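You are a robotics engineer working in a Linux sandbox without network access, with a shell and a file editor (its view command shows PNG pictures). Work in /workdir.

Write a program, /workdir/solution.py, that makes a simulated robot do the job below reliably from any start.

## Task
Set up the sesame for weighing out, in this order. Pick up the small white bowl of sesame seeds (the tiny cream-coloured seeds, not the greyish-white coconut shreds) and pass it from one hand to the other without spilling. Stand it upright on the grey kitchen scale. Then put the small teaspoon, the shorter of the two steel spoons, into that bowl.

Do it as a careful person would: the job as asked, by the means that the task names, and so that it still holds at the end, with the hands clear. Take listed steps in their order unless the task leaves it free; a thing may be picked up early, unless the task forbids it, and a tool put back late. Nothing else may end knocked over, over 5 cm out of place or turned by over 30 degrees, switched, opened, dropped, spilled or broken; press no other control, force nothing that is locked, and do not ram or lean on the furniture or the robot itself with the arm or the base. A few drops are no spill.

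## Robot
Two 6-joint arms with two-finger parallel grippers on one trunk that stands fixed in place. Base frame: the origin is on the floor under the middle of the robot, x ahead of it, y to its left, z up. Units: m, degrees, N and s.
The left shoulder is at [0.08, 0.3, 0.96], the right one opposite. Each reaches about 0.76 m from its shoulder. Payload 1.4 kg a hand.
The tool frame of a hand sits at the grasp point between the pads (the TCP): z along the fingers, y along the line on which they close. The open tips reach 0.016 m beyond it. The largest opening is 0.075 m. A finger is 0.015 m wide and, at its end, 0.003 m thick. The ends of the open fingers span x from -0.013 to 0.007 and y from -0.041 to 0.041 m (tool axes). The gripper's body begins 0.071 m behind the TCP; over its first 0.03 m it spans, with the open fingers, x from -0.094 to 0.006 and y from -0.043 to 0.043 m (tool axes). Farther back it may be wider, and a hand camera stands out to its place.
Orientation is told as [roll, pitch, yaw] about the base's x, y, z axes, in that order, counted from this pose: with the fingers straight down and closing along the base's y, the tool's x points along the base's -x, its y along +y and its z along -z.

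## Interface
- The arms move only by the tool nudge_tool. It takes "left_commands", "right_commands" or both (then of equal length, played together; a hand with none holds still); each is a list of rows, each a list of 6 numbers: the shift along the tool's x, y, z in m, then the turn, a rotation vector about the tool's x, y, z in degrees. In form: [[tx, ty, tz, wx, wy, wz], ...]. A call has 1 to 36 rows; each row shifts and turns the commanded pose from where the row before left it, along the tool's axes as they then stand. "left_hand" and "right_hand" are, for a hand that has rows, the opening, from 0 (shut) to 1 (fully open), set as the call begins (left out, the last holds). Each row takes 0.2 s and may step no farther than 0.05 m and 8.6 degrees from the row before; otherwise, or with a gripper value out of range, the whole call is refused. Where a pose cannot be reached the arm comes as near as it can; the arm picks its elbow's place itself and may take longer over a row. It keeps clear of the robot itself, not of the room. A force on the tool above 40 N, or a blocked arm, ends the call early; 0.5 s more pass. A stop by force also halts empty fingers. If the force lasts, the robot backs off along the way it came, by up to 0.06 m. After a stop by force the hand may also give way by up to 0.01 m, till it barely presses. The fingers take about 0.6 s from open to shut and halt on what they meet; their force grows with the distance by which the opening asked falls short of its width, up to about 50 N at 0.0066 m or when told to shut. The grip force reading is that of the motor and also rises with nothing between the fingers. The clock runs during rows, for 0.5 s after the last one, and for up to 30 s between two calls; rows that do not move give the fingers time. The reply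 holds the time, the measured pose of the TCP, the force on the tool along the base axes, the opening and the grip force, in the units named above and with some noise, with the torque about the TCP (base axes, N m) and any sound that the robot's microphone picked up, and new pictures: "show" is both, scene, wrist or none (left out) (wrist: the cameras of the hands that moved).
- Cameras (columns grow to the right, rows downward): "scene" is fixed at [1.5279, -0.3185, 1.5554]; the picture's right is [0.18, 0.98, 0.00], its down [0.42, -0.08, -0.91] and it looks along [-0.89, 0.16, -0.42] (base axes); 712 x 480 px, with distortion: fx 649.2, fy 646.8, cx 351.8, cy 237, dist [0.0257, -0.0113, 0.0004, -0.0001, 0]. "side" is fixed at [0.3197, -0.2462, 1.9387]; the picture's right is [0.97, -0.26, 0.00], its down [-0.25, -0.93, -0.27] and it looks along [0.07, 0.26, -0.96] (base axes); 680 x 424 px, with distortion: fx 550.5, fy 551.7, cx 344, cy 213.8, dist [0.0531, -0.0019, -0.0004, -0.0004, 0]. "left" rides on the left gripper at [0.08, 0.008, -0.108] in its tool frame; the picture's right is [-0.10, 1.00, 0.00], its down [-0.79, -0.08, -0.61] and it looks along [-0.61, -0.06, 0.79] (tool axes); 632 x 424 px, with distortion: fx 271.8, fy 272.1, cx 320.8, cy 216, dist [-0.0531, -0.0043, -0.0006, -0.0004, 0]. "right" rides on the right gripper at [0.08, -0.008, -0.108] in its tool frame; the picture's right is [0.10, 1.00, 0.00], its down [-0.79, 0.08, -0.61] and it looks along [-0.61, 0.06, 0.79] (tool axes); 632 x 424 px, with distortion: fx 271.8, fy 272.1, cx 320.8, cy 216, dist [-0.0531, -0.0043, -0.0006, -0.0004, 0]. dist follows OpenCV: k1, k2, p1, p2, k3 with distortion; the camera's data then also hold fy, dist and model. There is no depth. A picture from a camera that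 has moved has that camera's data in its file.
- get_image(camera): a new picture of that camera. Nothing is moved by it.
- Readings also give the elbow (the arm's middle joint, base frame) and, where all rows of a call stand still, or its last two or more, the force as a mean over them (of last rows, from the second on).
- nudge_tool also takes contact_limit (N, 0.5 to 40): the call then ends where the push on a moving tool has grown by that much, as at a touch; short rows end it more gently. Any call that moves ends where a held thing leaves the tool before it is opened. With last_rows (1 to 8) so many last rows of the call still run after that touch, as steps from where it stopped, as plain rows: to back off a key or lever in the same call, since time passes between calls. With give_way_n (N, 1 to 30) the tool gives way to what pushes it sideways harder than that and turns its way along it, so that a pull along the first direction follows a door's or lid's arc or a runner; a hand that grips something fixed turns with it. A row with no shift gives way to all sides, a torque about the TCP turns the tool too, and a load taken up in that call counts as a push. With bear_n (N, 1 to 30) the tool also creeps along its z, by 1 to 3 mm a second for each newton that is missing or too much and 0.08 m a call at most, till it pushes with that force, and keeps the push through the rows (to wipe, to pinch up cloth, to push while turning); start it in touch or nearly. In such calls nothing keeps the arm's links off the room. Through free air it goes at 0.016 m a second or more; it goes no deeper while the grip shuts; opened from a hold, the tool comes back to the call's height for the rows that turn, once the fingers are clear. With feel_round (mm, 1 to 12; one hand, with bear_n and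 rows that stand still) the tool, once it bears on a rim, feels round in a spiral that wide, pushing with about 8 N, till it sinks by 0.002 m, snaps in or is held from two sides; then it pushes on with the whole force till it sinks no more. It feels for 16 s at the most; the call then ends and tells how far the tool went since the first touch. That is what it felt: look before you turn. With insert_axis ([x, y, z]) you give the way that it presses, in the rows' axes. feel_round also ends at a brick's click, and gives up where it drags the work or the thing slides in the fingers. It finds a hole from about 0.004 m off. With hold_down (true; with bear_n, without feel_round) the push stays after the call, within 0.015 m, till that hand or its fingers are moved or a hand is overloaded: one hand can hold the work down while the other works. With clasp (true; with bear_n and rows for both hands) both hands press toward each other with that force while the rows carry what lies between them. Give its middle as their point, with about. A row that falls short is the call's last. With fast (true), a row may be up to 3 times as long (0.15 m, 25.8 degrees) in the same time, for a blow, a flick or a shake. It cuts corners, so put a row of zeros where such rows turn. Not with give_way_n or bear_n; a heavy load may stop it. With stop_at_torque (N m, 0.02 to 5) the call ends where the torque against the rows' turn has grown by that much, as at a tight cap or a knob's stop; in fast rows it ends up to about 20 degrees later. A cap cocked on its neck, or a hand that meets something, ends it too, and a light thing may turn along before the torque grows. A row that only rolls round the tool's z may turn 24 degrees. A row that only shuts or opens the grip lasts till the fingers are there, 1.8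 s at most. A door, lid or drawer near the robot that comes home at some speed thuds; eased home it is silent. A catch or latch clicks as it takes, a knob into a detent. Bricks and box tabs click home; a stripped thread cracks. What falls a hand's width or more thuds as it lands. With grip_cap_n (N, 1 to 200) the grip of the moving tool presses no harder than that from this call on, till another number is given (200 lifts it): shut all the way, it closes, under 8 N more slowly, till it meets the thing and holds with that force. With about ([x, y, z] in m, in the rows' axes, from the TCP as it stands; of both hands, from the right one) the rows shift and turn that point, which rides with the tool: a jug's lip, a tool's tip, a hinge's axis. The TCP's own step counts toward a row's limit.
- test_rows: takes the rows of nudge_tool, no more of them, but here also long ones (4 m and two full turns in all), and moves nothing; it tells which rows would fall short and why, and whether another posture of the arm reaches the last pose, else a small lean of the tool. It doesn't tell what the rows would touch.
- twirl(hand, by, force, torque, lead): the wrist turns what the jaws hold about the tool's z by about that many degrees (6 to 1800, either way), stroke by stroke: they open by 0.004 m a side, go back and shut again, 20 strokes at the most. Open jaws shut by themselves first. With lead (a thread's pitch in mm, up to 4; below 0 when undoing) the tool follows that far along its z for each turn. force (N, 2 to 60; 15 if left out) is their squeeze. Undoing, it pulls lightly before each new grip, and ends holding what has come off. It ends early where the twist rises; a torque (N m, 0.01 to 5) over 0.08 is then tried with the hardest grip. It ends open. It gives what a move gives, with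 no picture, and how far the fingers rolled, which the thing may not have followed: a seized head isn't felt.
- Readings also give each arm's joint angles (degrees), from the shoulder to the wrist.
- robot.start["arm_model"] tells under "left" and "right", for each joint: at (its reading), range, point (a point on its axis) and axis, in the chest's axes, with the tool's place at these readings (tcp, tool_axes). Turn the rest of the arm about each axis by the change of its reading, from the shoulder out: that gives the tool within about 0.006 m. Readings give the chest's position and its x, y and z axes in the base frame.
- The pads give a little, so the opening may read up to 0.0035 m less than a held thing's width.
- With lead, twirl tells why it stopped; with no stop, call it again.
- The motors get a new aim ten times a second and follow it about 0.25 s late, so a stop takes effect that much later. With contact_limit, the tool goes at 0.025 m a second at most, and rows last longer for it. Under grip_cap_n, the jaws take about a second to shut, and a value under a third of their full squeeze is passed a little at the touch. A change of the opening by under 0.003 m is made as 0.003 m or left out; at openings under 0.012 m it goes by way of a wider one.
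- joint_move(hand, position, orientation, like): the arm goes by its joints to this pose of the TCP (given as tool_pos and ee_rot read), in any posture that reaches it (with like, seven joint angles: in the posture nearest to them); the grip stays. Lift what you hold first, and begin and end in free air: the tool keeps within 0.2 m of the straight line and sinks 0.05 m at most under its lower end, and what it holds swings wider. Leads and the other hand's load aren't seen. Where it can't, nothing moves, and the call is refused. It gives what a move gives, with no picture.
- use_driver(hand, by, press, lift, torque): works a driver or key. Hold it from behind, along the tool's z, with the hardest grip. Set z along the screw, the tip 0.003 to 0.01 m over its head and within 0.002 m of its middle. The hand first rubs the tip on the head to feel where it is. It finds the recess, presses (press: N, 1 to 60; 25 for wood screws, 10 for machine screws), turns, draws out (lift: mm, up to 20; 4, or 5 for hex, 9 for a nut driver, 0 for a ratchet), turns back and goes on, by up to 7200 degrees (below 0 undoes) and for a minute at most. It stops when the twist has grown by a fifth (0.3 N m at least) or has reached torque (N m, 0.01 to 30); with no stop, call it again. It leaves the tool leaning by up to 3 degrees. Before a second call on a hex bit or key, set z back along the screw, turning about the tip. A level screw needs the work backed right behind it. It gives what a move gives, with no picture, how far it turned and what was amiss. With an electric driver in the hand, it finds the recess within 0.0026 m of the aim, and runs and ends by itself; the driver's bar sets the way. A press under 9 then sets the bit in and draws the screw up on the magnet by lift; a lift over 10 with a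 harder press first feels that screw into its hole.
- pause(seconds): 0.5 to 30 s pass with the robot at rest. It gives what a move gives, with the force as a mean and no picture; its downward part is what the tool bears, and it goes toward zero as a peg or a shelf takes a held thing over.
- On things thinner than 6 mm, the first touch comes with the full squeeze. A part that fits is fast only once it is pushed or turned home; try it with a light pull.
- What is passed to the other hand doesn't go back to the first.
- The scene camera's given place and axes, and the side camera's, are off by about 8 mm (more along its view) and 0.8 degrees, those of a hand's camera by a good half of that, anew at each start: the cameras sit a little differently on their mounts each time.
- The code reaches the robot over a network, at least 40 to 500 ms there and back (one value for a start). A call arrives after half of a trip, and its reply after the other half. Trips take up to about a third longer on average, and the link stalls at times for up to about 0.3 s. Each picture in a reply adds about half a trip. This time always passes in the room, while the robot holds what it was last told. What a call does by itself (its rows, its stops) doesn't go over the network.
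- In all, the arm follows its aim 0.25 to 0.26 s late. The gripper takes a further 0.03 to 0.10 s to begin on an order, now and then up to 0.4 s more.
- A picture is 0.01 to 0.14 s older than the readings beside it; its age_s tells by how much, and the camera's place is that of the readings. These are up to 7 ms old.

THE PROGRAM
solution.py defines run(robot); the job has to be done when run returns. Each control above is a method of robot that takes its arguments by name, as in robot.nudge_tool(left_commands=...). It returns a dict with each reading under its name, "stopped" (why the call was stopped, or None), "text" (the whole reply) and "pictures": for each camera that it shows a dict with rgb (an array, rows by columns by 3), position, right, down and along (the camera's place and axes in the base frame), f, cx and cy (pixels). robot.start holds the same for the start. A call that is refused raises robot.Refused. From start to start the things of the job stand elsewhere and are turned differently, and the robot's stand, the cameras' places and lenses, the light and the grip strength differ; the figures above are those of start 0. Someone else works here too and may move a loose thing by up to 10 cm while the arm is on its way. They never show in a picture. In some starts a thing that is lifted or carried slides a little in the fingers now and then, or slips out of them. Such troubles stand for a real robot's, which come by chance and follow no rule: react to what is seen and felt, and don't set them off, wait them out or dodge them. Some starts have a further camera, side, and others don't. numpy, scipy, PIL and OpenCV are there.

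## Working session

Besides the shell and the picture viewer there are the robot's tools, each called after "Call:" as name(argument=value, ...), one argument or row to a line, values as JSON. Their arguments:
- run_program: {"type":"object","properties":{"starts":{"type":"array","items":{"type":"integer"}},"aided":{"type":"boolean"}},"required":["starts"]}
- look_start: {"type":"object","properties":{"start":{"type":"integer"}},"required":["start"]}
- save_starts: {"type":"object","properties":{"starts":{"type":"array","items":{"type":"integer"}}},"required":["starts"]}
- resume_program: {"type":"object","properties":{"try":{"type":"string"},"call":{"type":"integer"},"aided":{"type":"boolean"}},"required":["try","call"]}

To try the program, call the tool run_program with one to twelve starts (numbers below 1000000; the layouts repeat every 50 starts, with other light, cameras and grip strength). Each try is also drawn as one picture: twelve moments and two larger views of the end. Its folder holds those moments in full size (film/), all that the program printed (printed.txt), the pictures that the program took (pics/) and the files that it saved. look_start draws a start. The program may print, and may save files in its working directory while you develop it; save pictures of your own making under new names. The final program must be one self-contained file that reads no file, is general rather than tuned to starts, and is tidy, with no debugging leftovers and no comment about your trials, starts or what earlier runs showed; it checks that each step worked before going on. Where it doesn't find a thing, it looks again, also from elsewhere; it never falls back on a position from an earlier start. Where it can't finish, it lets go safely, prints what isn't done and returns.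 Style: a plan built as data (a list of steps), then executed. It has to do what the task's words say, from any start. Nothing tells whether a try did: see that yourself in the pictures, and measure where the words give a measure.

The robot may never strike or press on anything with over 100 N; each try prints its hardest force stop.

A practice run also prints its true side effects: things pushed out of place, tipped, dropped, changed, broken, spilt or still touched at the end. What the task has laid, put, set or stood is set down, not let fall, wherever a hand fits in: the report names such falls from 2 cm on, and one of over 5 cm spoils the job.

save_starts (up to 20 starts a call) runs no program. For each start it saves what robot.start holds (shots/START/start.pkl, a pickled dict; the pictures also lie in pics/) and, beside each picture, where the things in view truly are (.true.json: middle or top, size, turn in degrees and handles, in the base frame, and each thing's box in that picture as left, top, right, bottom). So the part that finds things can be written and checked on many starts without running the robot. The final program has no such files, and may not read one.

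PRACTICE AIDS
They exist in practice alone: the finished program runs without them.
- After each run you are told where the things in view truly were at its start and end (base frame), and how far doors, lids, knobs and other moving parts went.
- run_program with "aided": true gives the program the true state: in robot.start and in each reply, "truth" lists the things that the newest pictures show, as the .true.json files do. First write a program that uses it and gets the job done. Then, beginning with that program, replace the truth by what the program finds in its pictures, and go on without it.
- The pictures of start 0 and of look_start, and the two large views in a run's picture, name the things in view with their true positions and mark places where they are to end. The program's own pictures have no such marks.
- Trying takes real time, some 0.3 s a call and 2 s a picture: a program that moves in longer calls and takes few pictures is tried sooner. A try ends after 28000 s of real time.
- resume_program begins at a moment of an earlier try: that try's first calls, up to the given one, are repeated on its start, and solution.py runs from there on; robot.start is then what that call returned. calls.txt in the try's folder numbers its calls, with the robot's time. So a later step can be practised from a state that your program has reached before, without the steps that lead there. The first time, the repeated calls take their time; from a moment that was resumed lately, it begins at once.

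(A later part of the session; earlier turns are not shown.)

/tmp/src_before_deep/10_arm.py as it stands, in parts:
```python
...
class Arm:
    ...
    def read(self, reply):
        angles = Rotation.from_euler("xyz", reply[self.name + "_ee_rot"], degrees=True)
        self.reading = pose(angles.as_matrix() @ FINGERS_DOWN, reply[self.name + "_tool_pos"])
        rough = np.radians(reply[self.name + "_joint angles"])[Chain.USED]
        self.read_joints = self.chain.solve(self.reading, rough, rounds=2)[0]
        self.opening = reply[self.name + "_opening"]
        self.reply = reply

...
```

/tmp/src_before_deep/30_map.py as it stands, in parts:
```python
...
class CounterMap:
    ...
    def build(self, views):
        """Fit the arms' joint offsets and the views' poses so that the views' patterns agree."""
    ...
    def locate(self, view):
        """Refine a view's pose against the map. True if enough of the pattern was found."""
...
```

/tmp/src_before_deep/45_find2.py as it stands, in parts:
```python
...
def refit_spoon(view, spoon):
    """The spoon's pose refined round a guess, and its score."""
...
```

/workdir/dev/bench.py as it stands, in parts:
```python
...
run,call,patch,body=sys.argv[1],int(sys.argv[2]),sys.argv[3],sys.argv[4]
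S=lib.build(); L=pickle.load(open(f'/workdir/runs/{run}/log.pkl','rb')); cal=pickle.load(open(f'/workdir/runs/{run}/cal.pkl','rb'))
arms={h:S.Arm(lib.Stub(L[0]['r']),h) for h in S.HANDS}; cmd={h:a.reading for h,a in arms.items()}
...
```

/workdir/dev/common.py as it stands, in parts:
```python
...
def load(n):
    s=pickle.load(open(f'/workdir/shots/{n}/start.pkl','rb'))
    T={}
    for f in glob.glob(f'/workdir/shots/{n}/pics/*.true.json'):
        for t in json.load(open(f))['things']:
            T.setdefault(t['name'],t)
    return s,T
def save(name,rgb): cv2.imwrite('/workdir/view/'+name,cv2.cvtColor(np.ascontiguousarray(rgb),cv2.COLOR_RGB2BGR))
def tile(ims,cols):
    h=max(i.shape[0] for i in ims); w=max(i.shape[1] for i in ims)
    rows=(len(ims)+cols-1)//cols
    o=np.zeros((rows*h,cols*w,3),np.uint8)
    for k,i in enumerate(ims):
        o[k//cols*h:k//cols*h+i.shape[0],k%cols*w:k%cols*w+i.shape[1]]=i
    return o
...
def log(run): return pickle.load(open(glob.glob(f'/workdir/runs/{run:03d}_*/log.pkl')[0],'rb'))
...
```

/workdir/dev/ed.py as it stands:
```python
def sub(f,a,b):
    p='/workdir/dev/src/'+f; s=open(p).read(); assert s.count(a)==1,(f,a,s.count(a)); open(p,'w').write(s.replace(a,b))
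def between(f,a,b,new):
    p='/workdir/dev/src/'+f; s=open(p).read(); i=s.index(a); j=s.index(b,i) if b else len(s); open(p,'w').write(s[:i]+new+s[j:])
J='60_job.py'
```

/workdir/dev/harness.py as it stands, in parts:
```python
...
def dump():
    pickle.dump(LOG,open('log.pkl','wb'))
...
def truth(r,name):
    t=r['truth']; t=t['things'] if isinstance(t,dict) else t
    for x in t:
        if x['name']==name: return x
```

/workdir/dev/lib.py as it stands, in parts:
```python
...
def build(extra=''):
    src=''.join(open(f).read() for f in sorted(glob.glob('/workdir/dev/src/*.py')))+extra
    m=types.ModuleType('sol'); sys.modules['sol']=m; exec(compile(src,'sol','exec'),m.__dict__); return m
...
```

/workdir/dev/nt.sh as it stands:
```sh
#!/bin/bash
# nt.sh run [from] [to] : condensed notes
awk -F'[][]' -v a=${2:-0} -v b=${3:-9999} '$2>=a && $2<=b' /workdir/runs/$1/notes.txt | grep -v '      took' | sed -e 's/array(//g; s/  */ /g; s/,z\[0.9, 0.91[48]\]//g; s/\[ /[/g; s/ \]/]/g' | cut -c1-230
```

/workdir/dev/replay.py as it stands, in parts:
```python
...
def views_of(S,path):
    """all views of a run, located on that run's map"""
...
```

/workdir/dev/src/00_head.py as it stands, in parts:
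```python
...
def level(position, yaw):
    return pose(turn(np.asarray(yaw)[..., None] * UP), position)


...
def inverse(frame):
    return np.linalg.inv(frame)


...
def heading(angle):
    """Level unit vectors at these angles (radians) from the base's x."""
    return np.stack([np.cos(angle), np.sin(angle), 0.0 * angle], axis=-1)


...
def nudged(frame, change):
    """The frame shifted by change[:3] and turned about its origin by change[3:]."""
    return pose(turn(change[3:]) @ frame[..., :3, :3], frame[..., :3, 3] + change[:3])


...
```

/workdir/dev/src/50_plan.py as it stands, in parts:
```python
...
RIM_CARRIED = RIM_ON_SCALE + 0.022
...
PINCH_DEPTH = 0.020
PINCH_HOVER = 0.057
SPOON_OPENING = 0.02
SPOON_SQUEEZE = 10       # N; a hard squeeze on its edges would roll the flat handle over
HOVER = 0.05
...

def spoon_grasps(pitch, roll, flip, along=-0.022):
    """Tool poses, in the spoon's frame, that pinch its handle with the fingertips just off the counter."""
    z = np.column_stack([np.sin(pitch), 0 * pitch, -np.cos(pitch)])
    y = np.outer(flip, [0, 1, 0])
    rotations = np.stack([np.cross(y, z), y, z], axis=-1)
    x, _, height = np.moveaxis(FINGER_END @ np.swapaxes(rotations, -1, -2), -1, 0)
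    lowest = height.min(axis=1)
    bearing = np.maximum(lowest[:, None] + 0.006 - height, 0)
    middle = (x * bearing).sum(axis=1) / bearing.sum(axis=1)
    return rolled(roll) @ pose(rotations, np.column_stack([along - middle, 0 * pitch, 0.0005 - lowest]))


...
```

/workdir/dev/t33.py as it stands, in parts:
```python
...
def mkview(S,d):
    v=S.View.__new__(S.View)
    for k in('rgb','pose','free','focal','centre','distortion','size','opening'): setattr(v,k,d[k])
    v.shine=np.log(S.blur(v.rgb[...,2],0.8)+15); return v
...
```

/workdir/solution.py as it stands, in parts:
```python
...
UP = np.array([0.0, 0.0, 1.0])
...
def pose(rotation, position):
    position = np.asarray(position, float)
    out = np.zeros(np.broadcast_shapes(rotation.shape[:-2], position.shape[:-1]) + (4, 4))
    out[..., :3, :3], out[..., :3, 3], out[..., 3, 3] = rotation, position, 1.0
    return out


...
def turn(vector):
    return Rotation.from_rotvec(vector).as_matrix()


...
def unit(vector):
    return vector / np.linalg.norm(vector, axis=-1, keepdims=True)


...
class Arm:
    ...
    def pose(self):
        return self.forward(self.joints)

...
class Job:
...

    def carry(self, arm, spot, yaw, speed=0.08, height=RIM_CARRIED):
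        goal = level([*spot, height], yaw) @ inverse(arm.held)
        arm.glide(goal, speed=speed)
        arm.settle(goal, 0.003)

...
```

View /workdir/view/a.png

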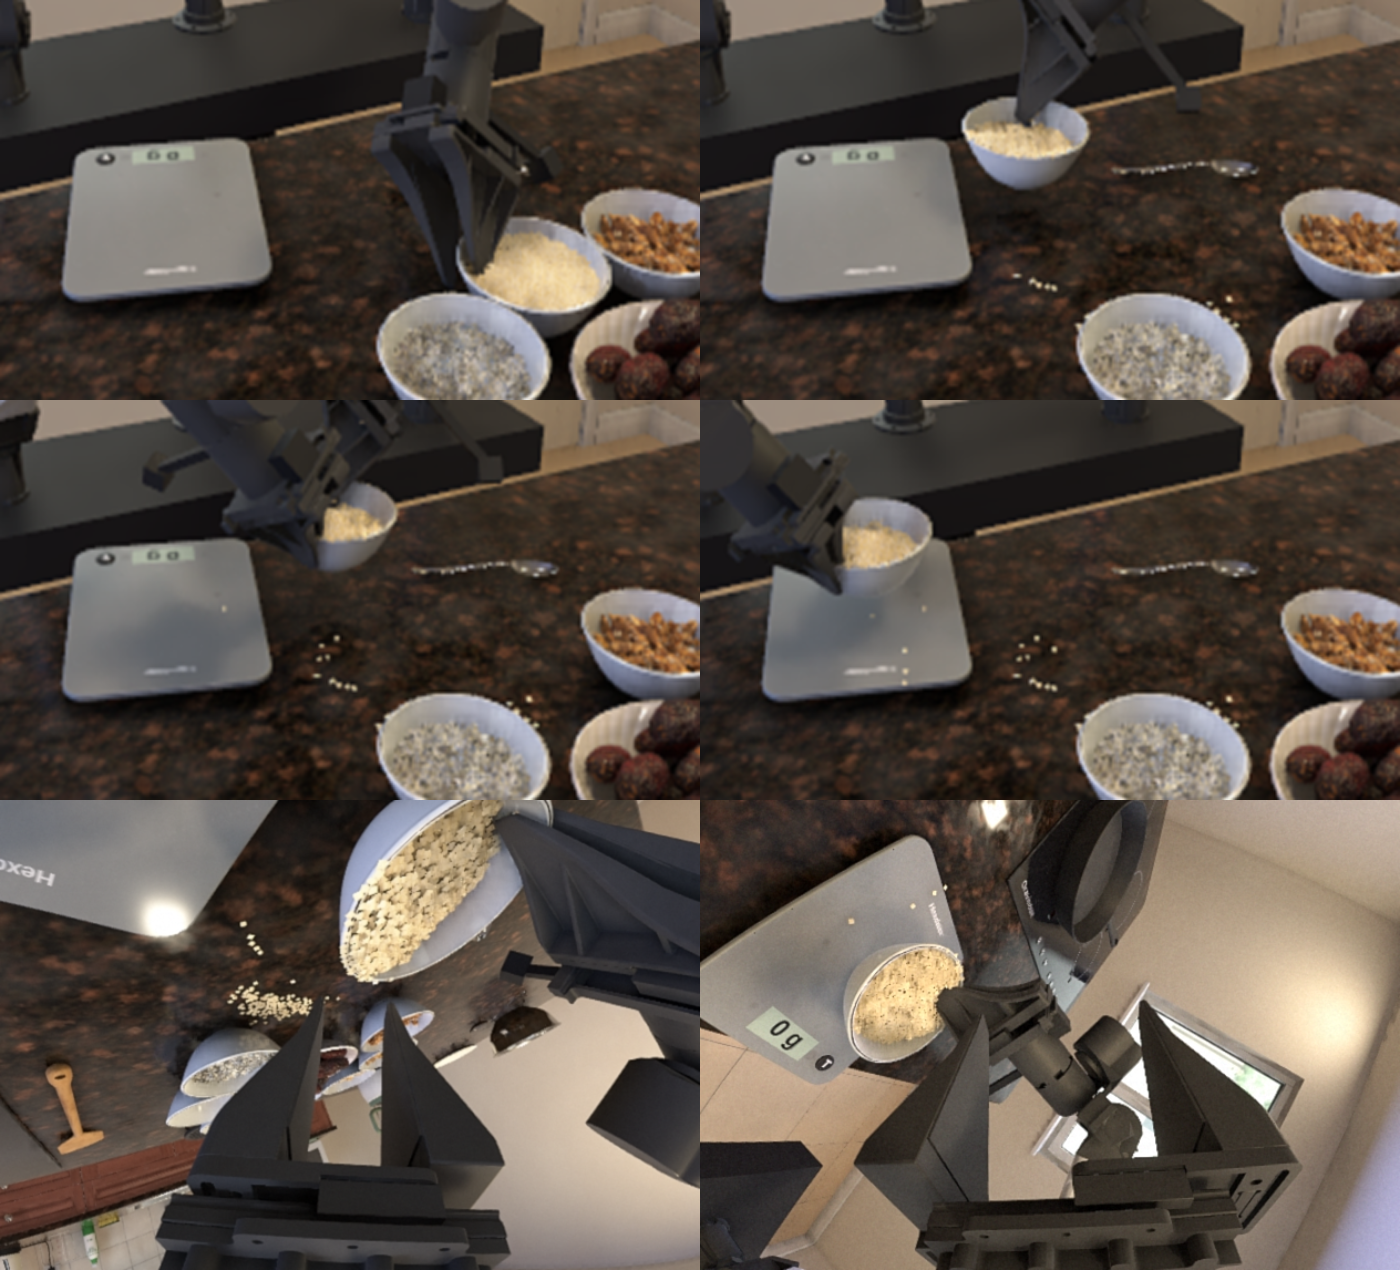

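```bash
cd /workdir && for r in 81 85 86 89; do echo "== $r"; dev/nt.sh 025_start$r 0 | grep -E "note spoon|see_spoon|pick up the teaspoon|TROUBLE|grip 0.0 |find the tea|teaspoon=" | sed -e 's/bowl=[^ ]* [^ ]* [^ ]* [^ ]* //; s/scale=.*t0 tea/tea/' | awk -F'[][]' '$2>=38' | awk '/pick up the teaspoon/{f=1} f||/note spoon/' | cut -c1-170 | head -48; done
```

```text
== 81
[38] note spoon ([0.4549, 0.17 , 0.9]), -39)
[88] ===== pick up the teaspoon t 210.1
[92] look left True drift [-0.5 -1.1 -1.] [-0.2 0. -0.2] teaspoon=[0.531, 0.132, 0.907],y-37.0,t0
[92] note spoon ([0.5249, 0.127 , 0.9]), -37)
[92] see_spoon TROUBLE the teaspoon has moved
[94] ===== pick up the teaspoon t 225.2
[97] look left True drift [1.2 1.2 0.] [-0.1 0. 0.1] teaspoon=[0.531, 0.132, 0.907],y-37.0,t0
[97] see_spoon TROUBLE the spoon is not where it was
[99] ===== find the teaspoon t 232.4
[103] look left True drift [-2. -0.2 -2.3] [0.2 -0.1 -0.2] teaspoon=[0.531, 0.132, 0.907],y-37.0,t0
[103] note spoon ([0.5224, 0.1297, 0.9]), -37)
[103] ===== pick up the teaspoon t 245.4
[106] look left True drift [0.1 -0.8 -0.2] [-0.1 0. -0.1] teaspoon=[0.531, 0.132, 0.907],y-37.0,t0
[106] see_spoon TROUBLE the spoon is not where it was
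[108] ===== find the teaspoon t 256.4
[112] look right True drift [1. -3.3 -1.2] [-0.3 -0. 0.] teaspoon=[0.531, 0.132, 0.907],y-37.0,t0
[112] note spoon ([0.5217, 0.1301, 0.9]), -36)
[112] ===== pick up the teaspoon t 268.0
[116] look left True drift [1.1 1.3 0.] [-0. 0. 0.2] teaspoon=[0.531, 0.132, 0.907],y-37.0,t0
[116] see_spoon TROUBLE the spoon is not where it was
[118] ===== find the teaspoon t 283.2
[122] look right True drift [1.1 -3.3 -1.3] [-0.3 0. -0.1] teaspoon=[0.531, 0.132, 0.907],y-37.0,t0
[122] note spoon ([0.5238, 0.129 , 0.9]), -36)
[122] ===== pick up the teaspoon t 294.9
[126] look left True drift [1.1 1.7 0.3] [-0.1 0. 0.2] teaspoon=[0.531, 0.132, 0.907],y-37.0,t0
[126] see_spoon TROUBLE the spoon is not where it was
[128] ===== find the teaspoon t 310.2
[133] look left True drift [-1.5 -0.3 -3.3] [0.5 -0.2 -0.2] teaspoon=[0.531, 0.132, 0.907],y-37.0,t0
[133] note spoon ([0.5217, 0.1303, 0.9]), -37)
[133] ===== pick up the teaspoon t 326.3
[136] look left True drift [0.2 -0.7 -0.1] [0. 0. -0.1] teaspoon=[0.531, 0.132, 0.907],y-37.0,t0
[136] see_spoon TROUBLE the spoon is not where it was
[138] ===== find the teaspoon t 339.3
[142] look right True drift [1. -3.5 -1.1] [-0.3 0. -0.] teaspoon=[0.531, 0.132, 0.907],y-37.0,t0
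[142] note spoon ([0.5211, 0.1304, 0.9]), -36)
[142] ===== pick up the teaspoon t 351.0
[146] look left True drift [0.9 1.5 0.3] [-0. 0. 0.2] teaspoon=[0.531, 0.132, 0.907],y-37.0,t0
[146] note spoon ([0.5246, 0.1278, 0.9]), -36)
[146] see_spoon 0.51
[149] look left True drift [0.8 1.4 -0.1] [-0. 0. 0.1] teaspoon=[0.531, 0.132, 0.907],y-37.0,t0
[155] grip 0.0 l p=[0.5118 0.1382 0.9185] q=[19 39 67 54 84 -16] F=[-5.8, 2.2, 1.5] o=0.0059
[161] look left True drift [1.4 1.3 -2.5] [0.2 0.1 -0.] teaspoon=[0.485, -0.047, 1.016],y-130.0,t39,z[0.97, 1.062]
[164] look right True drift [1.3 -4.1 1.] [0.3 -0.3 -0.3] teaspoon=[0.485, -0.047, 1.016],y-130.0,t39,z[0.97, 1.062]
[167] note spoon ([0.4741, -0.0576, 0.9681]), -129)
[169] note spoon ([0.4847, -0.0407, 0.984]), -129)
[176] look right True drift [-1.8 0.9 -3.3] [-0.5 0. 0.2] teaspoon=[0.49, -0.045, 0.966],y-132.0,t11,z[0.948, 0.984]
== 85
[38] note spoon ([0.4931, 0.135 , 0.9]), 113)
[80] ===== pick up the teaspoon t 208.3
[84] look left True drift [0.8 0.2 0.4] [-0.1 -0. -0.1] teaspoon=[0.571, 0.154, 0.907],y106.0,t13,z[0.897, 0.918]
[84] see_spoon TROUBLE the spoon is not where it was
[88] ===== find the teaspoon t 226.8
[92] look left True drift [1.6 2.2 1.8] [-0.3 -0.3 0.3] teaspoon=[0.571, 0.154, 0.907],y106.0,t13,z[0.897, 0.918]
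[92] note spoon None
[96] look left True drift [-1.8 -0.5 -0.6] [-0.6 -0.3 -0.1] teaspoon=[0.571, 0.154, 0.907],y106.0,t13,z[0.897, 0.918]
[96] note spoon ([0.5704, 0.1562, 0.9]), 107)
[96] ===== pick up the teaspoon t 254.0
[99] look left True drift [1. 2.7 0.9] [-0.1 0. 0.3] teaspoon=[0.571, 0.154, 0.907],y106.0,t13,z[0.897, 0.918]
[99] note spoon ([0.5695, 0.1565, 0.9]), 109)
[99] see_spoon 0.98
[102] look left True drift [1.2 2.9 0.9] [-0.1 0. 0.2] teaspoon=[0.571, 0.154, 0.907],y106.0,t13,z[0.897, 0.918]
[108] grip 0.0 l p=[0.5745 0.1353 0.9184] q=[16 43 63 47 72 -54] F=[-2.2, 1.4, 1.7] o=0.0073
[114] look left False drift [0. 0. 0.] [0. 0. 0.] teaspoon=[0.473, -0.263, 0.999],y68.0,t47,z[0.952, 1.045]
[117] look right True drift [0.4 -0.4 1.1] [0.7 -0.2 -0.2] teaspoon=[0.472, -0.263, 0.999],y68.0,t47,z[0.952, 1.045]
[121] note spoon ([0.4767, -0.2634, 0.9681]), 71)
[123] note spoon ([0.4678, -0.2812, 0.984]), 71)
[128] look right True drift [-2.5 -1.6 0.6] [0.5 -0.4 0.2] teaspoon=[0.472, -0.261, 0.964],y74.0,t21,z[0.938, 0.991]
== 86
[38] note spoon ([0.3882, 0.1553, 0.9]), -78)
[87] ===== pick up the teaspoon t 206.8
[91] look left True drift [-0.4 1.1 -0.3] [0.1 -0.2 0.] teaspoon=[0.376, 0.147, 0.907],y-77.0,t0
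[91] note spoon ([0.391 , 0.1483, 0.9]), -77)
[91] see_spoon 0.92
[94] look left True drift [0.3 2.7 -0.2] [-0. -0.2 0.2] teaspoon=[0.455, 0.175, 0.907],y-59.0,t18,z[0.896, 0.919]
[96] grip 0.0 l p=[0.3878 0.1694 0.9178] q=[20 14 102 53 73 -56] F=[1.5, -0.9, 4.2] o=0.0
[101] ===== find the teaspoon t 237.0
[105] look right True drift [0.1 0.4 -2.5] [-0.7 -0. 0.] teaspoon=[0.455, 0.175, 0.907],y-59.0,t18,z[0.896, 0.919]
[105] note spoon None
[109] look right True drift [-0.3 2.1 0.1] [-0.5 0.2 0.3] teaspoon=[0.455, 0.175, 0.907],y-59.0,t18,z[0.896, 0.919]
[109] note spoon ([0.4665, 0.1821, 0.9]), -58)
[109] ===== pick up the teaspoon t 266.2
[113] look left True drift [0.5 2.1 0.6] [-0.1 -0.1 0.3] teaspoon=[0.455, 0.175, 0.907],y-59.0,t18,z[0.896, 0.919]
[113] note spoon ([0.4678, 0.1786, 0.9]), -57)
[113] see_spoon 0.95
[116] look left True drift [-0. 2.3 0.4] [-0.1 -0.2 0.3] teaspoon=[0.455, 0.175, 0.907],y-59.0,t18,z[0.896, 0.919]
[120] grip 0.0 l p=[0.4566 0.1961 0.9181] q=[13 25 88 53 76 -42] F=[-4.4, 2.1, 1.7] o=0.0062
[126] look left True drift [0.5 1.6 -3.] [0.5 0.1 -0.] teaspoon=[0.471, -0.052, 1.016],y-126.0,t52,z[0.969, 1.063]
[129] look right True drift [1.3 -2.6 1.3] [0.3 0.1 -0.2] teaspoon=[0.471, -0.052, 1.016],y-126.0,t52,z[0.969, 1.063]
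[132] note spoon ([0.4899, -0.0458, 0.9681]), -127)
[134] note spoon ([0.4998, -0.0285, 0.984]), -127)
[140] look right True drift [0.4 -1.5 0.4] [-0.1 -0.2 -0.2] teaspoon=[0.476, -0.049, 0.966],y-129.0,t19,z[0.945, 0.988]
== 89
[38] note spoon ([0.5591, 0.1071, 0.9]), -58)
[81] ===== pick up the teaspoon t 230.2
[85] look left True drift [0.6 -0.7 0.2] [-0.1 0.1 -0.1] teaspoon=[0.556, 0.107, 0.907],y-59.0,t0
[85] see_spoon TROUBLE the spoon is not where it was
[89] ===== find the teaspoon t 252.4
[93] look left True drift [-0.7 3.7 0.2] [-0.4 -0.3 0.3] teaspoon=[0.572, 0.051, 0.907],y-61.0,t18,z[0.896, 0.919]
[93] note spoon ([0.5742, 0.0515, 0.9]), -62)
[93] ===== pick up the teaspoon t 266.5
[97] look left True drift [1.8 2.6 -0.2] [0.1 0.1 0.1] teaspoon=[0.572, 0.051, 0.907],y-61.0,t18,z[0.896, 0.919]
[97] note spoon ([0.5762, 0.0504, 0.9]), -63)
[97] see_spoon 0.89
[100] look left True drift [0.9 2.4 -1.2] [0.2 0.2 0.1] teaspoon=[0.572, 0.051, 0.907],y-61.0,t18,z[0.896, 0.919]
[106] grip 0.0 l p=[0.5668 0.0675 0.918] q=[25 45 60 43 79 -40] F=[-3.2, 1.3, 2.7] o=0.006
[111] look left True drift [2.1 2.3 -5.6] [0.9 0.1 -0.1] teaspoon=[0.468, -0.168, 1.013],y-108.0,t61,z[0.963, 1.063]
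[114] look right True drift [-0.7 -2. 1.] [0.4 -0.1 -0.2] teaspoon=[0.467, -0.168, 1.013],y-108.0,t61,z[0.963, 1.063]
[117] note spoon ([0.4697, -0.171 , 0.9688]), -109)
[119] note spoon ([0.4728, -0.1508, 0.984]), -109)
[125] look right True drift [-3.1 3.5 -1.8] [-0.5 -0.2 0.3] teaspoon=[0.471, -0.164, 0.966],y-114.0,t31,z[0.939, 0.993]
```

```bash
cd /workdir/dev && grep -h "TROUBLE" -B1 ../runs/019_start7[26]/notes.txt | cut -c1-260; cat lib.py; cat > /tmp/v1.py <<'EOF'
import sys; sys.path.insert(0,'/workdir/dev')
from common import *
ims=[]
for run,i in [('025_start81',97),('025_start81',106),('025_start81',146),('025_start89',85)]:
    L=pickle.load(open(f'/workdir/runs/{run}/log.pkl','rb'))
    im=np.array(list(L[i]['r']['pictures'].values())[0]['rgb']).copy(); cv2.putText(im,run[-2:]+':'+str(i),(5,415),0,.8,(255,255,0),2); ims.append(im)
save('a.png',tile(ims,2))
EOF
python /tmp/v1.py; ls
```

```text
[115] look right True drift [ 1.3 -1.7 -2. ] [-0.2  0.1 -0. ] bowl=[0.492, -0.244, 0.943],y-162.0,t0,z[0.918, 0.967] scale=[0.49, -0.242, 0.909],y70.0,t0,z[0.9, 0.918] teaspoon=[0.444, 0.088, 0.907],y6.0,t13,z[0.897, 0.918]
[115] see_spoon TROUBLE the spoon is not where it was
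--
[80] look left True drift [1.8 1.3 0.6] [-0.1  0.   0.2] bowl=[0.435, -0.103, 0.943],y-135.0,t0,z[0.918, 0.967] scale=[0.44, -0.104, 0.909],y80.0,t0,z[0.9, 0.918] teaspoon=[0.564, 0.179, 0.907],y-95.0,t13,z[0.897, 0.918]
[80] see_spoon TROUBLE the spoon is not where it was
import glob,types,sys
import common
def build(extra=''):
    src=''.join(open(f).read() for f in sorted(glob.glob('/workdir/dev/src/*.py')))+extra
    m=types.ModuleType('sol'); sys.modules['sol']=m; exec(compile(src,'sol','exec'),m.__dict__); return m
class Stub:
    def __init__(s,start): s.start=start
allviews.pkl
bench.py
common.py
crops.py
dbg.py
dry.py
e1.py
e2.py
e3.py
e4.py
e5.py
ed.py
harness.py
held.py
inbowl.pkl
kin.py
lib.py
mk.sh
mk2.sh
mock.py
newfit.py
nt.sh
opens.py
pics.py
reg.py
replay.py
rex.py
rims.pkl
sc.py
scene.py
spoonviews.pkl
src
sub.py
t1.py
t10.py
t11.py
t2.py
t20.py
t21.py
t22.py
t23.py
t24.py
t25.py
t26.py
t27.py
t28.py
t29.py
t3.py
t30.py
t31.py
t32.py
t33.py
t34.py
t35.py
t36.py
t37.py
t38.py
t39.py
t4.py
t5.py
t6.py
t7.py
t8.py
t9.py
```

View /workdir/view/a.png

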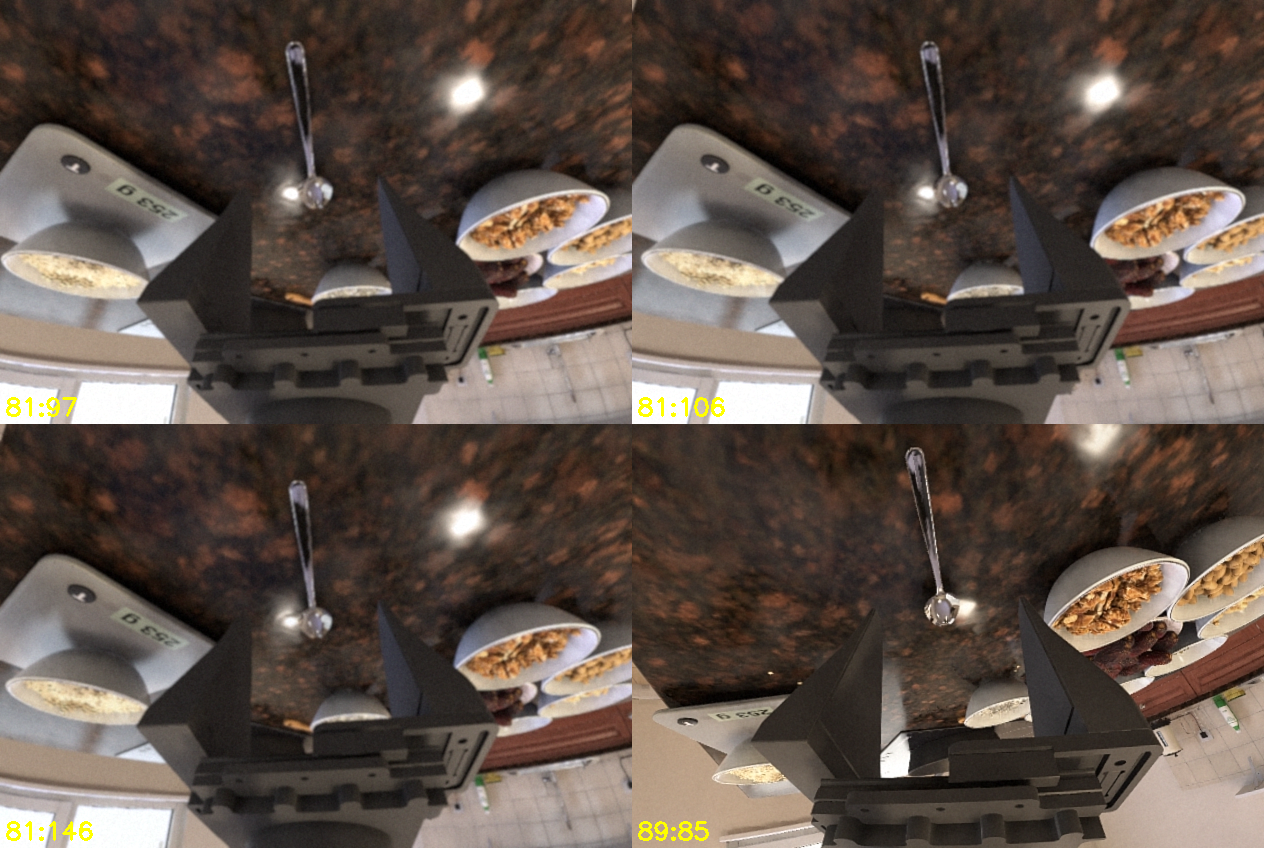

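```bash
cd /workdir/dev && grep -l spoonviews *.py; grep -l allviews *.py; cat replay.py; for f in $(grep -l "spoonviews" *.py | tail -2); do echo "--- $f"; cat $f; done | cut -c1-260
```

```text
t32.py
t33.py
t34.py
t35.py
t36.py
t38.py
"""replay a logged run through the current code (no robot): returns job; hooks may be installed before"""
from common import *; import lib,time
np.set_printoptions(precision=4,suppress=True,linewidth=190)
class End(Exception): pass
def views_of(S,path):
    """all views of a run, located on that run's map"""
    L=pickle.load(open(path+'/log.pkl','rb')); cal=pickle.load(open(path+'/cal.pkl','rb'))
    rb=lib.Stub(L[0]['r']); arms={h:S.Arm(rb,h) for h in S.HANDS}; M=S.CounterMap(); M.pattern,M.known=cal['map']
    for h,a in arms.items(): a.offsets,a.eye=cal[h]
    out={}
    for i,e in enumerate(L):
        if e['tag'] in('nudge','pause'):
            for a in arms.values(): a.read(e['r'])
        if e['tag']=='image':
            h=e['args']['camera']; v=S.View(e['r']['pictures'][h],arms[h]); m=arms['left' if h=='right' else 'right']
            v.hide(*S.arm_balls(m,m.joints,m.opening,cargo=False)); v.truth={t['name']:t for t in e['r'].get('truth',[])}; v.tools={k:a.pose for k,a in arms.items()}
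            out[i]=v
    return out,M,L
--- t33.py
from replay import *
import sys
def mkview(S,d):
    v=S.View.__new__(S.View)
    for k in('rgb','pose','free','focal','centre','distortion','size','opening'): setattr(v,k,d[k])
    v.shine=np.log(S.blur(v.rgb[...,2],0.8)+15); return v
def evaluate(S,show=True):
    R=pickle.load(open('spoonviews.pkl','rb')); rows=[]
    for d in R:
        v=mkview(S,d); t=d['truth']
        det=v.detail(t[None,:3,3])[0]
        if det>0.004: continue
        def best(t):
            dx,dy=S.combos(np.arange(-.024,.025,.002),np.arange(-.024,.025,.002))
            c=t@S.level(np.c_[dx,dy,0*dx],0*dx); g=c[S.spoon_scores(v,c).argmax()]
            return S.refit_spoon(v,g)
        a,sa=best(t); b,sb=best(t@S.level([0,0,0],np.pi))
        rows.append((d['run'],d['call'],det,d['opening'],sa,sb,d['tilt']))
    return rows
if __name__=='__main__':
    S=lib.build(); rows=evaluate(S)
    rows.sort(key=lambda r:r[4]-r[5])
    print(len(rows))
    for r in rows[:30]: print(r[0],r[1],'det %.4f open %.3f true %.2f flip %.2f'%r[2:6],r[6])
--- t34.py
from t33 import *
S=lib.build(); R=pickle.load(open('spoonviews.pkl','rb'))
want=[('009_start6',89),('016_start7',88),('015_start6',97),('016_start17',89),('016_start15',114),('015_start9',92),('015_start9',20),('016_start7',10),('016_start15',24),('009_start1',90),('016_start15',10),('009_start5',93),('015_start6',10),('009_start3',1
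ims=[]
for d in R:
    if (d['run'],d['call']) not in want: continue
    v=mkview(S,d); t=d['truth']
    dx,dy=S.combos(np.arange(-.024,.025,.002),np.arange(-.024,.025,.002))
    c=t@S.level(np.c_[dx,dy,0*dx],0*dx); g=c[S.spoon_scores(v,c).argmax()]; a,sa=S.refit_spoon(v,g)
    x,y=np.meshgrid(np.arange(-.1,.1,.0005),np.arange(-.035,.035,.0005))
    z=np.interp(x,S.SPOON_SHAPE[:,0],S.SPOON_SHAPE[:,2])
    col,seen=v.flatten(S.placed(a,np.stack([x,y,z],-1)))
    im=np.clip(col*np.where(seen,1.3,.4)[...,None],0,255).astype(np.uint8)
    for al,h,_ in S.SPOON_SHAPE:
        for s in(-1,1): cv2.circle(im,(int((al+.1)/.0005),int((s*h+.035)/.0005)),1,(0,255,0),-1)
    cv2.putText(im,f"{d['run'][2:]} {d['call']} {sa:.2f}",(2,12),0,.45,(255,255,0),1); ims.append(im)
save('a.png',tile(ims,3))
```

```bash
cd /workdir/dev && cat > t40.py <<'EOF'
from replay import *
import re,sys
S=lib.build(); R=[]
for path in sorted(glob.glob('/workdir/runs/025_*')+glob.glob('/workdir/runs/019_*')+glob.glob('/workdir/runs/016_*')):
    if not os.path.exists(path+'/cal.pkl'): continue
    N=open(path+'/notes.txt').read()
    calls=sorted(set(int(x) for x in re.findall(r'\[(\d+)\] see_spoon',N)))
    V,M,L=views_of(S,path)
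    for c in calls:
        v=V[c]; M.locate(v)
        prev=[m for m in re.finditer(r'\[(\d+)\] note spoon \(array\(\[(.*?)\]\), (-?\d+)\)',N) if int(m[1])<c][-1]
        g=S.level([float(x) for x in prev[2].split(',')],np.radians(int(prev[3])))
        T=[t for e in L[:c] for t in (e['r'].get('truth') or []) if t['name']=='teaspoon' and e['r'].get('pictures')][-1]
        t=v.truth.get('teaspoon',T); moved=np.linalg.norm(np.array(t['centre'])-T['centre'])
        d={k:getattr(v,k) for k in('rgb','pose','free','focal','centre','distortion','size','opening')}
        d.update(run=path[-11:],call=c,guess=g,off=np.linalg.norm(np.array(t['centre'][:2])-g[:2,3]))
        R.append(d)
pickle.dump(R,open('closeviews.pkl','wb')); print(len(R))
EOF
OMP_NUM_THREADS=1 timeout 500 python t40.py; cat > t41.py <<'EOF'
from t33 import *
def test(S):
    R=pickle.load(open('closeviews.pkl','rb')); pos=[]; neg=[]; rng=np.random.default_rng(0)
    for d in R:
        v=mkview(S,d); a,s=S.refit_spoon(v,d['guess'])
        (pos if d['off']<.03 else neg).append((round(float(s),2),d['run'][-7:],d['call']))
        if d['off']<.03:
            for k in range(12):
                an=rng.uniform(0,6.28); g=S.nudged(a,np.r_[rng.uniform(.04,.1)*S.heading(an),0,0,rng.uniform(-.2,.2)])
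                b,sb=S.refit_spoon(v,g); rel=S.inverse(a)@b
                neg.append((round(float(sb),2),d['run'][-7:],d['call'],np.round(rel[:2,3]*1e3)))
    pos.sort(); neg.sort(key=lambda x:-x[0])
    print('pos',len(pos),pos[:14]); print('neg',len(neg),neg[:12],np.percentile([n[0] for n in neg],[50,90,97]))
if __name__=='__main__': test(lib.build())
EOF
OMP_NUM_THREADS=1 timeout 300 python t41.py
```

```text
56
pos 50 [(0.43, 'start81', 106), (0.44, 'start81', 97), (0.45, 'start15', 120), (0.45, 'start15', 132), (0.45, 'start15', 156), (0.45, 'start81', 126), (0.48, 'start15', 144), (0.48, 'start89', 85), (0.5, 'start81', 116), (0.51, 'start81', 136), (0.51, 'start81', 146), (0.57, 'start72', 88), (0.66, 'start75', 100), (0.75, 'start75', 83)]
neg 606 [(0.48, 'start11', 93, array([46., -9.])), (0.48, 'start75', 83, array([-51.,  24.])), (0.47, 'start81', 92), (0.44, 'start70', 88, array([32.,  0.])), (0.43, 'start12', 83, array([ 58., -12.])), (0.43, 'start13', 100, array([58., -3.])), (0.43, 'start75', 100, array([-11., -96.])), (0.43, 'start85', 99, array([46.,  7.])), (0.41, 'start72', 88, array([42., -2.])), (0.41, 'start75', 83, array([-84.,   3.])), (0.4, 'start15', 156, array([91.,  5.])), (0.4, 'start69', 84, array([-49.,  19.]))] [0.1  0.28 0.36]
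```

```bash
cd /workdir/dev && cat bench.py; python - <<'EOF'
import pickle
L=pickle.load(open('/workdir/runs/025_start82/log.pkl','rb'))
for i in (44,45,46,47,48,49,50): 
    r=L[i]['r']; print(i,L[i]['tag'],len(L[i]['args'].get('left_commands',[])),r['time_s'],r['left_opening'],r['left_gripper_force'],r['left_contact_force'],r['left_moment'],[l for l in r['text'].splitlines() if not l.startswith(('left','right','time','chest'))])
EOF
cat ../runs/024*/printed.txt | head -30; ls ../runs | tail -20
```

```text
"""bench.py run call 'patches' 'body' : real code, with the job's state restored at a logged call (after the survey)"""
import pickle,sys,glob,base64,zlib,re,numpy as np
from scipy.spatial.transform import Rotation
import lib
run,call,patch,body=sys.argv[1],int(sys.argv[2]),sys.argv[3],sys.argv[4]
S=lib.build(); L=pickle.load(open(f'/workdir/runs/{run}/log.pkl','rb')); cal=pickle.load(open(f'/workdir/runs/{run}/cal.pkl','rb'))
arms={h:S.Arm(lib.Stub(L[0]['r']),h) for h in S.HANDS}; cmd={h:a.reading for h,a in arms.items()}
for e in L[1:call+1]:
    for h in cmd:
        for x in e['args'].get(h+'_commands',[]): cmd[h]=cmd[h]@S.pose(S.turn(np.radians(x[3:])),x[:3])
pl={}
for n in open(f'/workdir/runs/{run}/notes.txt'):
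    m=re.match(r'\[(\d+)\] note (\w+) \(array\(\[(.*)\]\), (-?\d+)\)',n)
    if m and int(m[1])<=call: pl[m[2]]=S.level([float(x) for x in m[3].split(',')],np.radians(int(m[4])))
st=dict(cal={h:cal[h] for h in cmd},map=(cal['map'][0].astype('f2'),cal['map'][1]>0),cmd=cmd,pl=pl,start={k:L[0]['r'][k] for k in('arm_model','chest position')})
src=''.join(open(f).read() for f in sorted(glob.glob('src/*.py')))
for p in filter(None,patch.split(';;')):
    a,b=p.split('=>'); assert src.count(a)==1,a; src=src.replace(a,b)
open('/workdir/solution.py','w').write(src+f'''
import pickle,base64,zlib,faulthandler,sys
faulthandler.dump_traceback_later(900,exit=True,file=sys.__stderr__)
ST=pickle.loads(zlib.decompress(base64.b64decode({base64.b64encode(zlib.compress(pickle.dumps(st)))!r})))
class Rb:
    def __init__(s,r): s.r=r; s.start={{**r.pause(seconds=0.5),**ST['start']}}
    def __getattr__(s,n): return getattr(s.r,n)
def run(robot):
    job=Job(Rb(robot)); job.map.pattern,job.map.known=[x.astype('f4') for x in ST['map']]; job.mapped=True
    for a in job.arms: a.offsets,a.eye=ST['cal'][a.name]; a.command=ST['cmd'][a.name]; job.lenses[a]=a.snap()
    for k,f in ST['pl'].items(): job.note(k,f)
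    job.other_bowls=[shifted(job.places['bowl'],d) for d in([.007,.115,0],[.057,-.101,0])]
    def show(tag):
        r=robot.get_image(camera='scene'); print(tag,[a.opening for a in job.arms],[(x['centre'],x.get('tilt')) for x in r.get('truth',[]) if x['name']=='sesame bowl'])
'''+''.join('    '+l+'\n' for l in body.split('\n')))
44 nudge 7 116.7 0.007 53.9 [-7.1, 3.7, 0.8] [0.03, 0.01, 0.05] []
45 nudge 15 120.5 0.007 53.9 [0.3, 0.6, -4.8] [-0.11, 0.03, -0.1] []
46 nudge 5 122.2 0.007 54.2 [8.9, -4.4, -1.3] [-0.07, 0.12, -0.04] []
47 pause 0 123.4 0.0069 53.7 [7.2, -4.9, -1.8] [-0.04, 0.15, -0.02] []
48 nudge 36 132.5 0.0043 53.8 [1.0, -0.4, -3.7] [0.09, 0.1, 0.07] []
49 nudge 2 133.7 0.0043 53.7 [-2.6, 0.0, -6.1] [0.07, 0.07, 0.04] []
50 nudge 4 135.2 0.0043 54.0 [1.0, -0.4, -3.0] [0.14, 0.11, 0.05] []
lifted [0.0048, 0.0752] [([0.668, 0.062, 0.959], 3)]
carried [0.0036, 0.0752] [([0.495, 0.113, 0.957], 5)]
019_start77
019_start78
019_start79
020_start75
021_start75
022_start75
023_start75
024_start75
025_start13
025_start75
025_start80
025_start81
025_start82
025_start83
025_start84
025_start85
025_start86
025_start87
025_start88
025_start89
```

```bash
cd /workdir/dev && python - <<'EOF'
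from ed import *
sub('50_plan.py','PINCH_HOVER = 0.057\n','PINCH_HOVER = 0.057\nBOWL_TIP = 8.0           # degrees toward the hand on the way, since a jolt throws the seeds away from it\n')
sub('50_plan.py','def spoon_grasps(','''def carrying(held, spot, yaw, height=RIM_CARRIED, tip=BOWL_TIP):
    """Tool poses that hold the bowl over a spot, its far side raised by the tip."""
    rim = level([*spot, height], yaw)
    tool = rim @ inverse(held)
    axis = unit(np.cross(rim[..., :3, 3] - tool[..., :3, 3], UP))
    return pose(turn(np.radians(tip) * axis) @ tool[..., :3, :3], tool[..., :3, 3])


def spoon_grasps(''')
sub(J,'''    def carry(self, arm, spot, yaw, speed=0.08, height=RIM_CARRIED):
        goal = level([*spot, height], yaw) @ inverse(arm.held)
''','''    def carry(self, arm, spot, yaw, speed=0.08, **options):
        goal = carrying(arm.held, spot, yaw, **options)
''')
EOF
python bench.py 025_start82 38 '' 'job.pick_bowl(); show("lifted")
spot,yaw,_,_=job.plan_passing(); job.carry(job.bowl_hand,spot,yaw); show("carried")
job.watch([job.other(job.bowl_hand)],np.array([.6,-.03,.92]),.16)'; grep -n "^\s*while " ../solution.py
```

```text
(no output)
```

Call:
resume_program(
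  try="025_start82",
  call=38,
  aided=true,
)

```text
start 82: the program ran to its end; ended at 128 s after 25 calls; force stops 0; side effects: sesame bowl is still touched; picture: runs/026_start82/film.png
truly, at the start (base frame, m): sesame bowl middle [0.687, 0.014, 0.925], turned -90.0 degrees; kitchen scale middle [0.457, -0.211, 0.909], turned -106.0 degrees; teaspoon middle [0.504, 0.098, 0.907], turned 62.0 degrees; kitchen scale tare button middle [0.359, -0.241, 0.919], slid to -0.0 (shut 0.0, open 0.002); right island unit drawer middle [0.602, -0.55, 0.779], slid to 0.0 (shut 0.0, open 0.475); walnut piece middle [0.654, 0.136, 0.93], turned -79.0 degrees; walnut piece middle [0.674, 0.154, 0.929], turned -87.0 degrees; walnut piece middle [0.682, 0.169, 0.932], turned -64.0 degrees; walnut half middle [0.664, 0.119, 0.93], turned -99.0 degrees; walnut half middle [0.677, 0.133, 0.933], turned -91.0 degrees; walnut piece middle [0.692, 0.166, 0.925], turned -88.0 degrees; walnut piece middle [0.693, 0.156, 0.927], turned -65.0 degrees; walnut piece middle [0.672, 0.099, 0.927], turned -66.0 degrees; hob plus key middle [0.684, -0.54, 0.906], slid to -0.0 (shut 0.0, open 0.002); walnut bowl middle [0.694, 0.129, 0.925], turned -90.0 degrees; walnut half middle [0.687, 0.11, 0.932], turned -99.0 degrees
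truly, at the end (base frame, m): sesame bowl middle [0.475, -0.066, 0.964], turned -169.0 degrees; kitchen scale middle [0.457, -0.211, 0.909], turned -106.0 degrees; teaspoon middle [0.504, 0.098, 0.907], turned 62.0 degrees; kitchen scale tare button middle [0.359, -0.241, 0.919], slid to -0.0 (shut 0.0, open 0.002); walnut piece middle [0.672, 0.099, 0.927], turned -66.0 degrees; walnut half middle [0.664, 0.119, 0.93], turned -99.0 degrees; walnut piece middle [0.654, 0.136, 0.93], turned -79.0 degrees; walnut piece middle [0.682, 0.094, 0.926], turned -89.0 degrees; walnut piece middle [0.692, 0.094, 0.929], turned -79.0 degrees; walnut half middle [0.687, 0.11, 0.932], turned -99.0 degrees; walnut half middle [0.677, 0.133, 0.933], turned -91.0 degrees; walnut piece middle [0.705, 0.09, 0.935], turned -109.0 degrees; walnut piece middle [0.707, 0.1, 0.935], turned -76.0 degrees; walnut piece middle [0.674, 0.154, 0.929], turned -87.0 degrees; walnut bowl middle [0.694, 0.129, 0.925], turned -90.0 degrees; walnut piece middle [0.699, 0.132, 0.929], turned -97.0 degrees
truly, parts that move: kitchen scale tare button slides from 0 (shut) to 2 (open) mm: -0 at the start, -0 to -0 on the way, -0 at the end; right island unit drawer slides from 0 (shut) to 475 (open) mm: 0 at the start, 0 to 0 on the way, 0 at the end; hob plus key slides from 0 (shut) to 2 (open) mm: -0 at the start, -0 to -0 on the way, -0 at the end; hob one zone key slides from 0 (shut) to 2 (open) mm: -0 at the start, -0 to -0 on the way, -0 at the end; hob power key slides from 0 (shut) to 2 (open) mm: -0 at the start, -0 to -0 on the way, -0 at the end; hob minus key slides from 0 (shut) to 2 (open) mm: -0 at the start, -0 to -0 on the way, -0 at the end
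lifted [0.0073, 0.075] [([0.668, 0.002, 0.967], 11)]
carried [0.0046, 0.075] [([0.475, -0.066, 0.963], 11)]
```

```bash
cd /workdir && cat > dev/last.py <<'EOF'
import cv2,glob,sys,numpy as np
ims=[]
for r in sys.argv[1:]:
    f=sorted(glob.glob(f'/workdir/runs/{r}/pics/*.png'))
    s=cv2.imread([x for x in f if 'scene' in x][-1]); h,w=s.shape[:2]
    ims.append(np.hstack([cv2.resize(s[int(h*.42):int(h*.92),int(w*.25):int(w*.85)],(700,424),interpolation=cv2.INTER_CUBIC),cv2.resize(cv2.imread([x for x in f if 'left' in x or 'right' in x][-1]),(632,424))]))
cv2.imwrite('/workdir/view/a.png',np.vstack(ims))
EOF
python dev/last.py 026_start82
```

```text
(no output)
```

View /workdir/view/a.png

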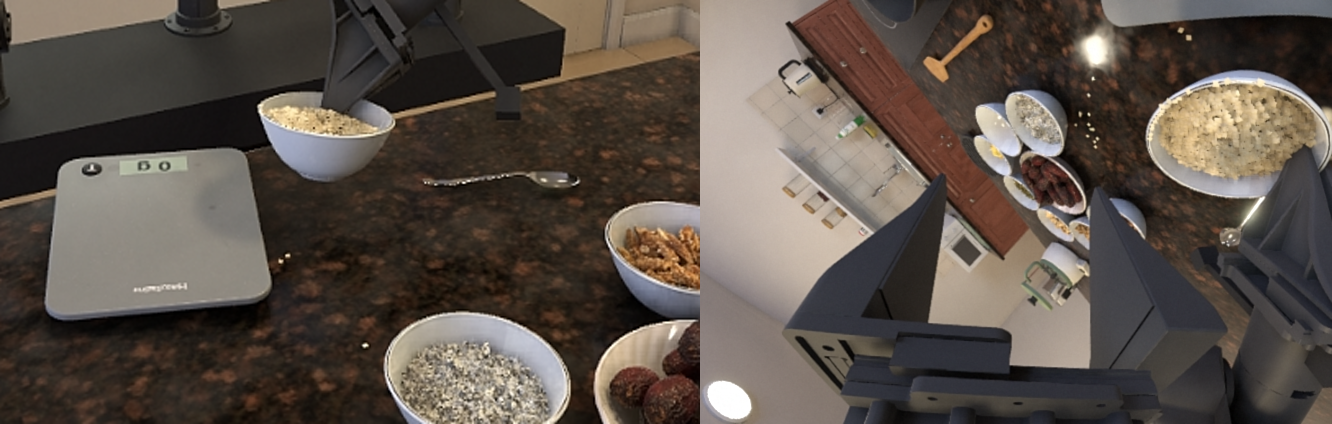

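```bash
cd /workdir/dev && python bench.py 025_start82 38 'np.cross(rim[..., :3, 3] - tool[..., :3, 3], UP)=>np.cross(rim[..., :3, 3] - tool[..., :3, 3] + 0.08 * tool[..., :3, 2], UP)' 'job.pick_bowl(); show("lifted"); a=job.bowl_hand; print(a.held, a.pose)
spot,yaw,_,_=job.plan_passing(); job.carry(job.bowl_hand,spot,yaw); show("carried")
v=job.watch([job.other(job.bowl_hand)],np.array([.55,-.03,.92]),.16); print(job.see_bowl(v), a.held.round(4), job.places["bowl"].round(3))'; grep -n "^\s*while " ../solution.py
```

```text
(no output)
```

Call:
resume_program(
  try="025_start82",
  call=38,
  aided=true,
)

```text
start 82: the program ran to its end; ended at 130 s after 25 calls; force stops 0; side effects: sesame bowl is still touched; picture: runs/027_start82/film.png
truly, at the start (base frame, m): sesame bowl middle [0.687, 0.014, 0.925], turned -90.0 degrees; kitchen scale middle [0.457, -0.211, 0.909], turned -106.0 degrees; teaspoon middle [0.504, 0.098, 0.907], turned 62.0 degrees; kitchen scale tare button middle [0.359, -0.241, 0.919], slid to -0.0 (shut 0.0, open 0.002); right island unit drawer middle [0.602, -0.55, 0.779], slid to 0.0 (shut 0.0, open 0.475); walnut piece middle [0.654, 0.136, 0.93], turned -79.0 degrees; walnut piece middle [0.674, 0.154, 0.929], turned -87.0 degrees; walnut piece middle [0.682, 0.169, 0.932], turned -64.0 degrees; walnut half middle [0.664, 0.119, 0.93], turned -99.0 degrees; walnut half middle [0.677, 0.133, 0.933], turned -91.0 degrees; walnut piece middle [0.692, 0.166, 0.925], turned -88.0 degrees; walnut piece middle [0.693, 0.156, 0.927], turned -65.0 degrees; walnut piece middle [0.672, 0.099, 0.927], turned -66.0 degrees; hob plus key middle [0.684, -0.54, 0.906], slid to -0.0 (shut 0.0, open 0.002);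 walnut bowl middle [0.694, 0.129, 0.925], turned -90.0 degrees; walnut half middle [0.687, 0.11, 0.932], turned -99.0 degrees
truly, at the end (base frame, m): sesame bowl middle [0.477, -0.059, 0.968], turned -159.0 degrees; kitchen scale middle [0.457, -0.211, 0.909], turned -106.0 degrees; teaspoon middle [0.504, 0.098, 0.907], turned 62.0 degrees; kitchen scale tare button middle [0.359, -0.241, 0.919], slid to -0.0 (shut 0.0, open 0.002); walnut piece middle [0.672, 0.099, 0.927], turned -66.0 degrees; walnut half middle [0.664, 0.119, 0.93], turned -99.0 degrees; walnut piece middle [0.654, 0.136, 0.93], turned -79.0 degrees; walnut piece middle [0.682, 0.094, 0.926], turned -89.0 degrees; walnut piece middle [0.692, 0.094, 0.929], turned -79.0 degrees; walnut half middle [0.687, 0.11, 0.932], turned -99.0 degrees; walnut half middle [0.677, 0.133, 0.933], turned -91.0 degrees; walnut piece middle [0.705, 0.09, 0.935], turned -109.0 degrees; walnut piece middle [0.707, 0.1, 0.935], turned -76.0 degrees; walnut piece middle [0.674, 0.154, 0.929], turned -87.0 degrees; walnut bowl middle [0.694, 0.129, 0.925], turned -90.0 degrees; walnut piece middle [0.699, 0.132, 0.929], turned -97.0 degrees
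truly, parts that move: kitchen scale tare button slides from 0 (shut) to 2 (open) mm: -0 at the start, -0 to -0 on the way, -0 at the end; right island unit drawer slides from 0 (shut) to 475 (open) mm: 0 at the start, 0 to 0 on the way, 0 at the end; hob plus key slides from 0 (shut) to 2 (open) mm: -0 at the start, -0 to -0 on the way, -0 at the end; hob power key slides from 0 (shut) to 2 (open) mm: -0 at the start, -0 to -0 on the way, -0 at the end; hob minus key slides from 0 (shut) to 2 (open) mm: -0 at the start, -0 to -0 on the way, -0 at the end
lifted [0.0069, 0.075] [([0.67, 0.003, 0.964], 9)]
[[ 0.04353913  0.72954028 -0.6825506   0.00879612]
 [ 0.80752615  0.37655563  0.4539905   0.04900536]
 [ 0.58822263 -0.57094381 -0.57272795 -0.00275168]
 [ 0.          0.          0.          1.        ]] [[ 0.13425956  0.74093466  0.65801991  0.63328699]
 [ 0.71003108  0.3912789  -0.58545426 -0.0310427 ]
 [-0.69125266  0.54581742 -0.4735537   0.96834225]
 [ 0.          0.          0.          1.        ]]
carried [0.0062, 0.075] [([0.476, -0.059, 0.968], 10)]
True [[ 0.0144  0.7089 -0.7052  0.0065]
 [ 0.8051  0.4101  0.4286  0.0484]
 [ 0.593  -0.5739 -0.5648  0.0019]
 [ 0.      0.      0.      1.    ]] [[ 0.474  0.877 -0.081  0.476]
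 [-0.867  0.481  0.133 -0.062]
 [ 0.155  0.008  0.988  0.993]
 [ 0.     0.     0.     1.   ]]
```

```bash
cd /workdir && python dev/last.py 027_start82
```

```text
(no output)
```

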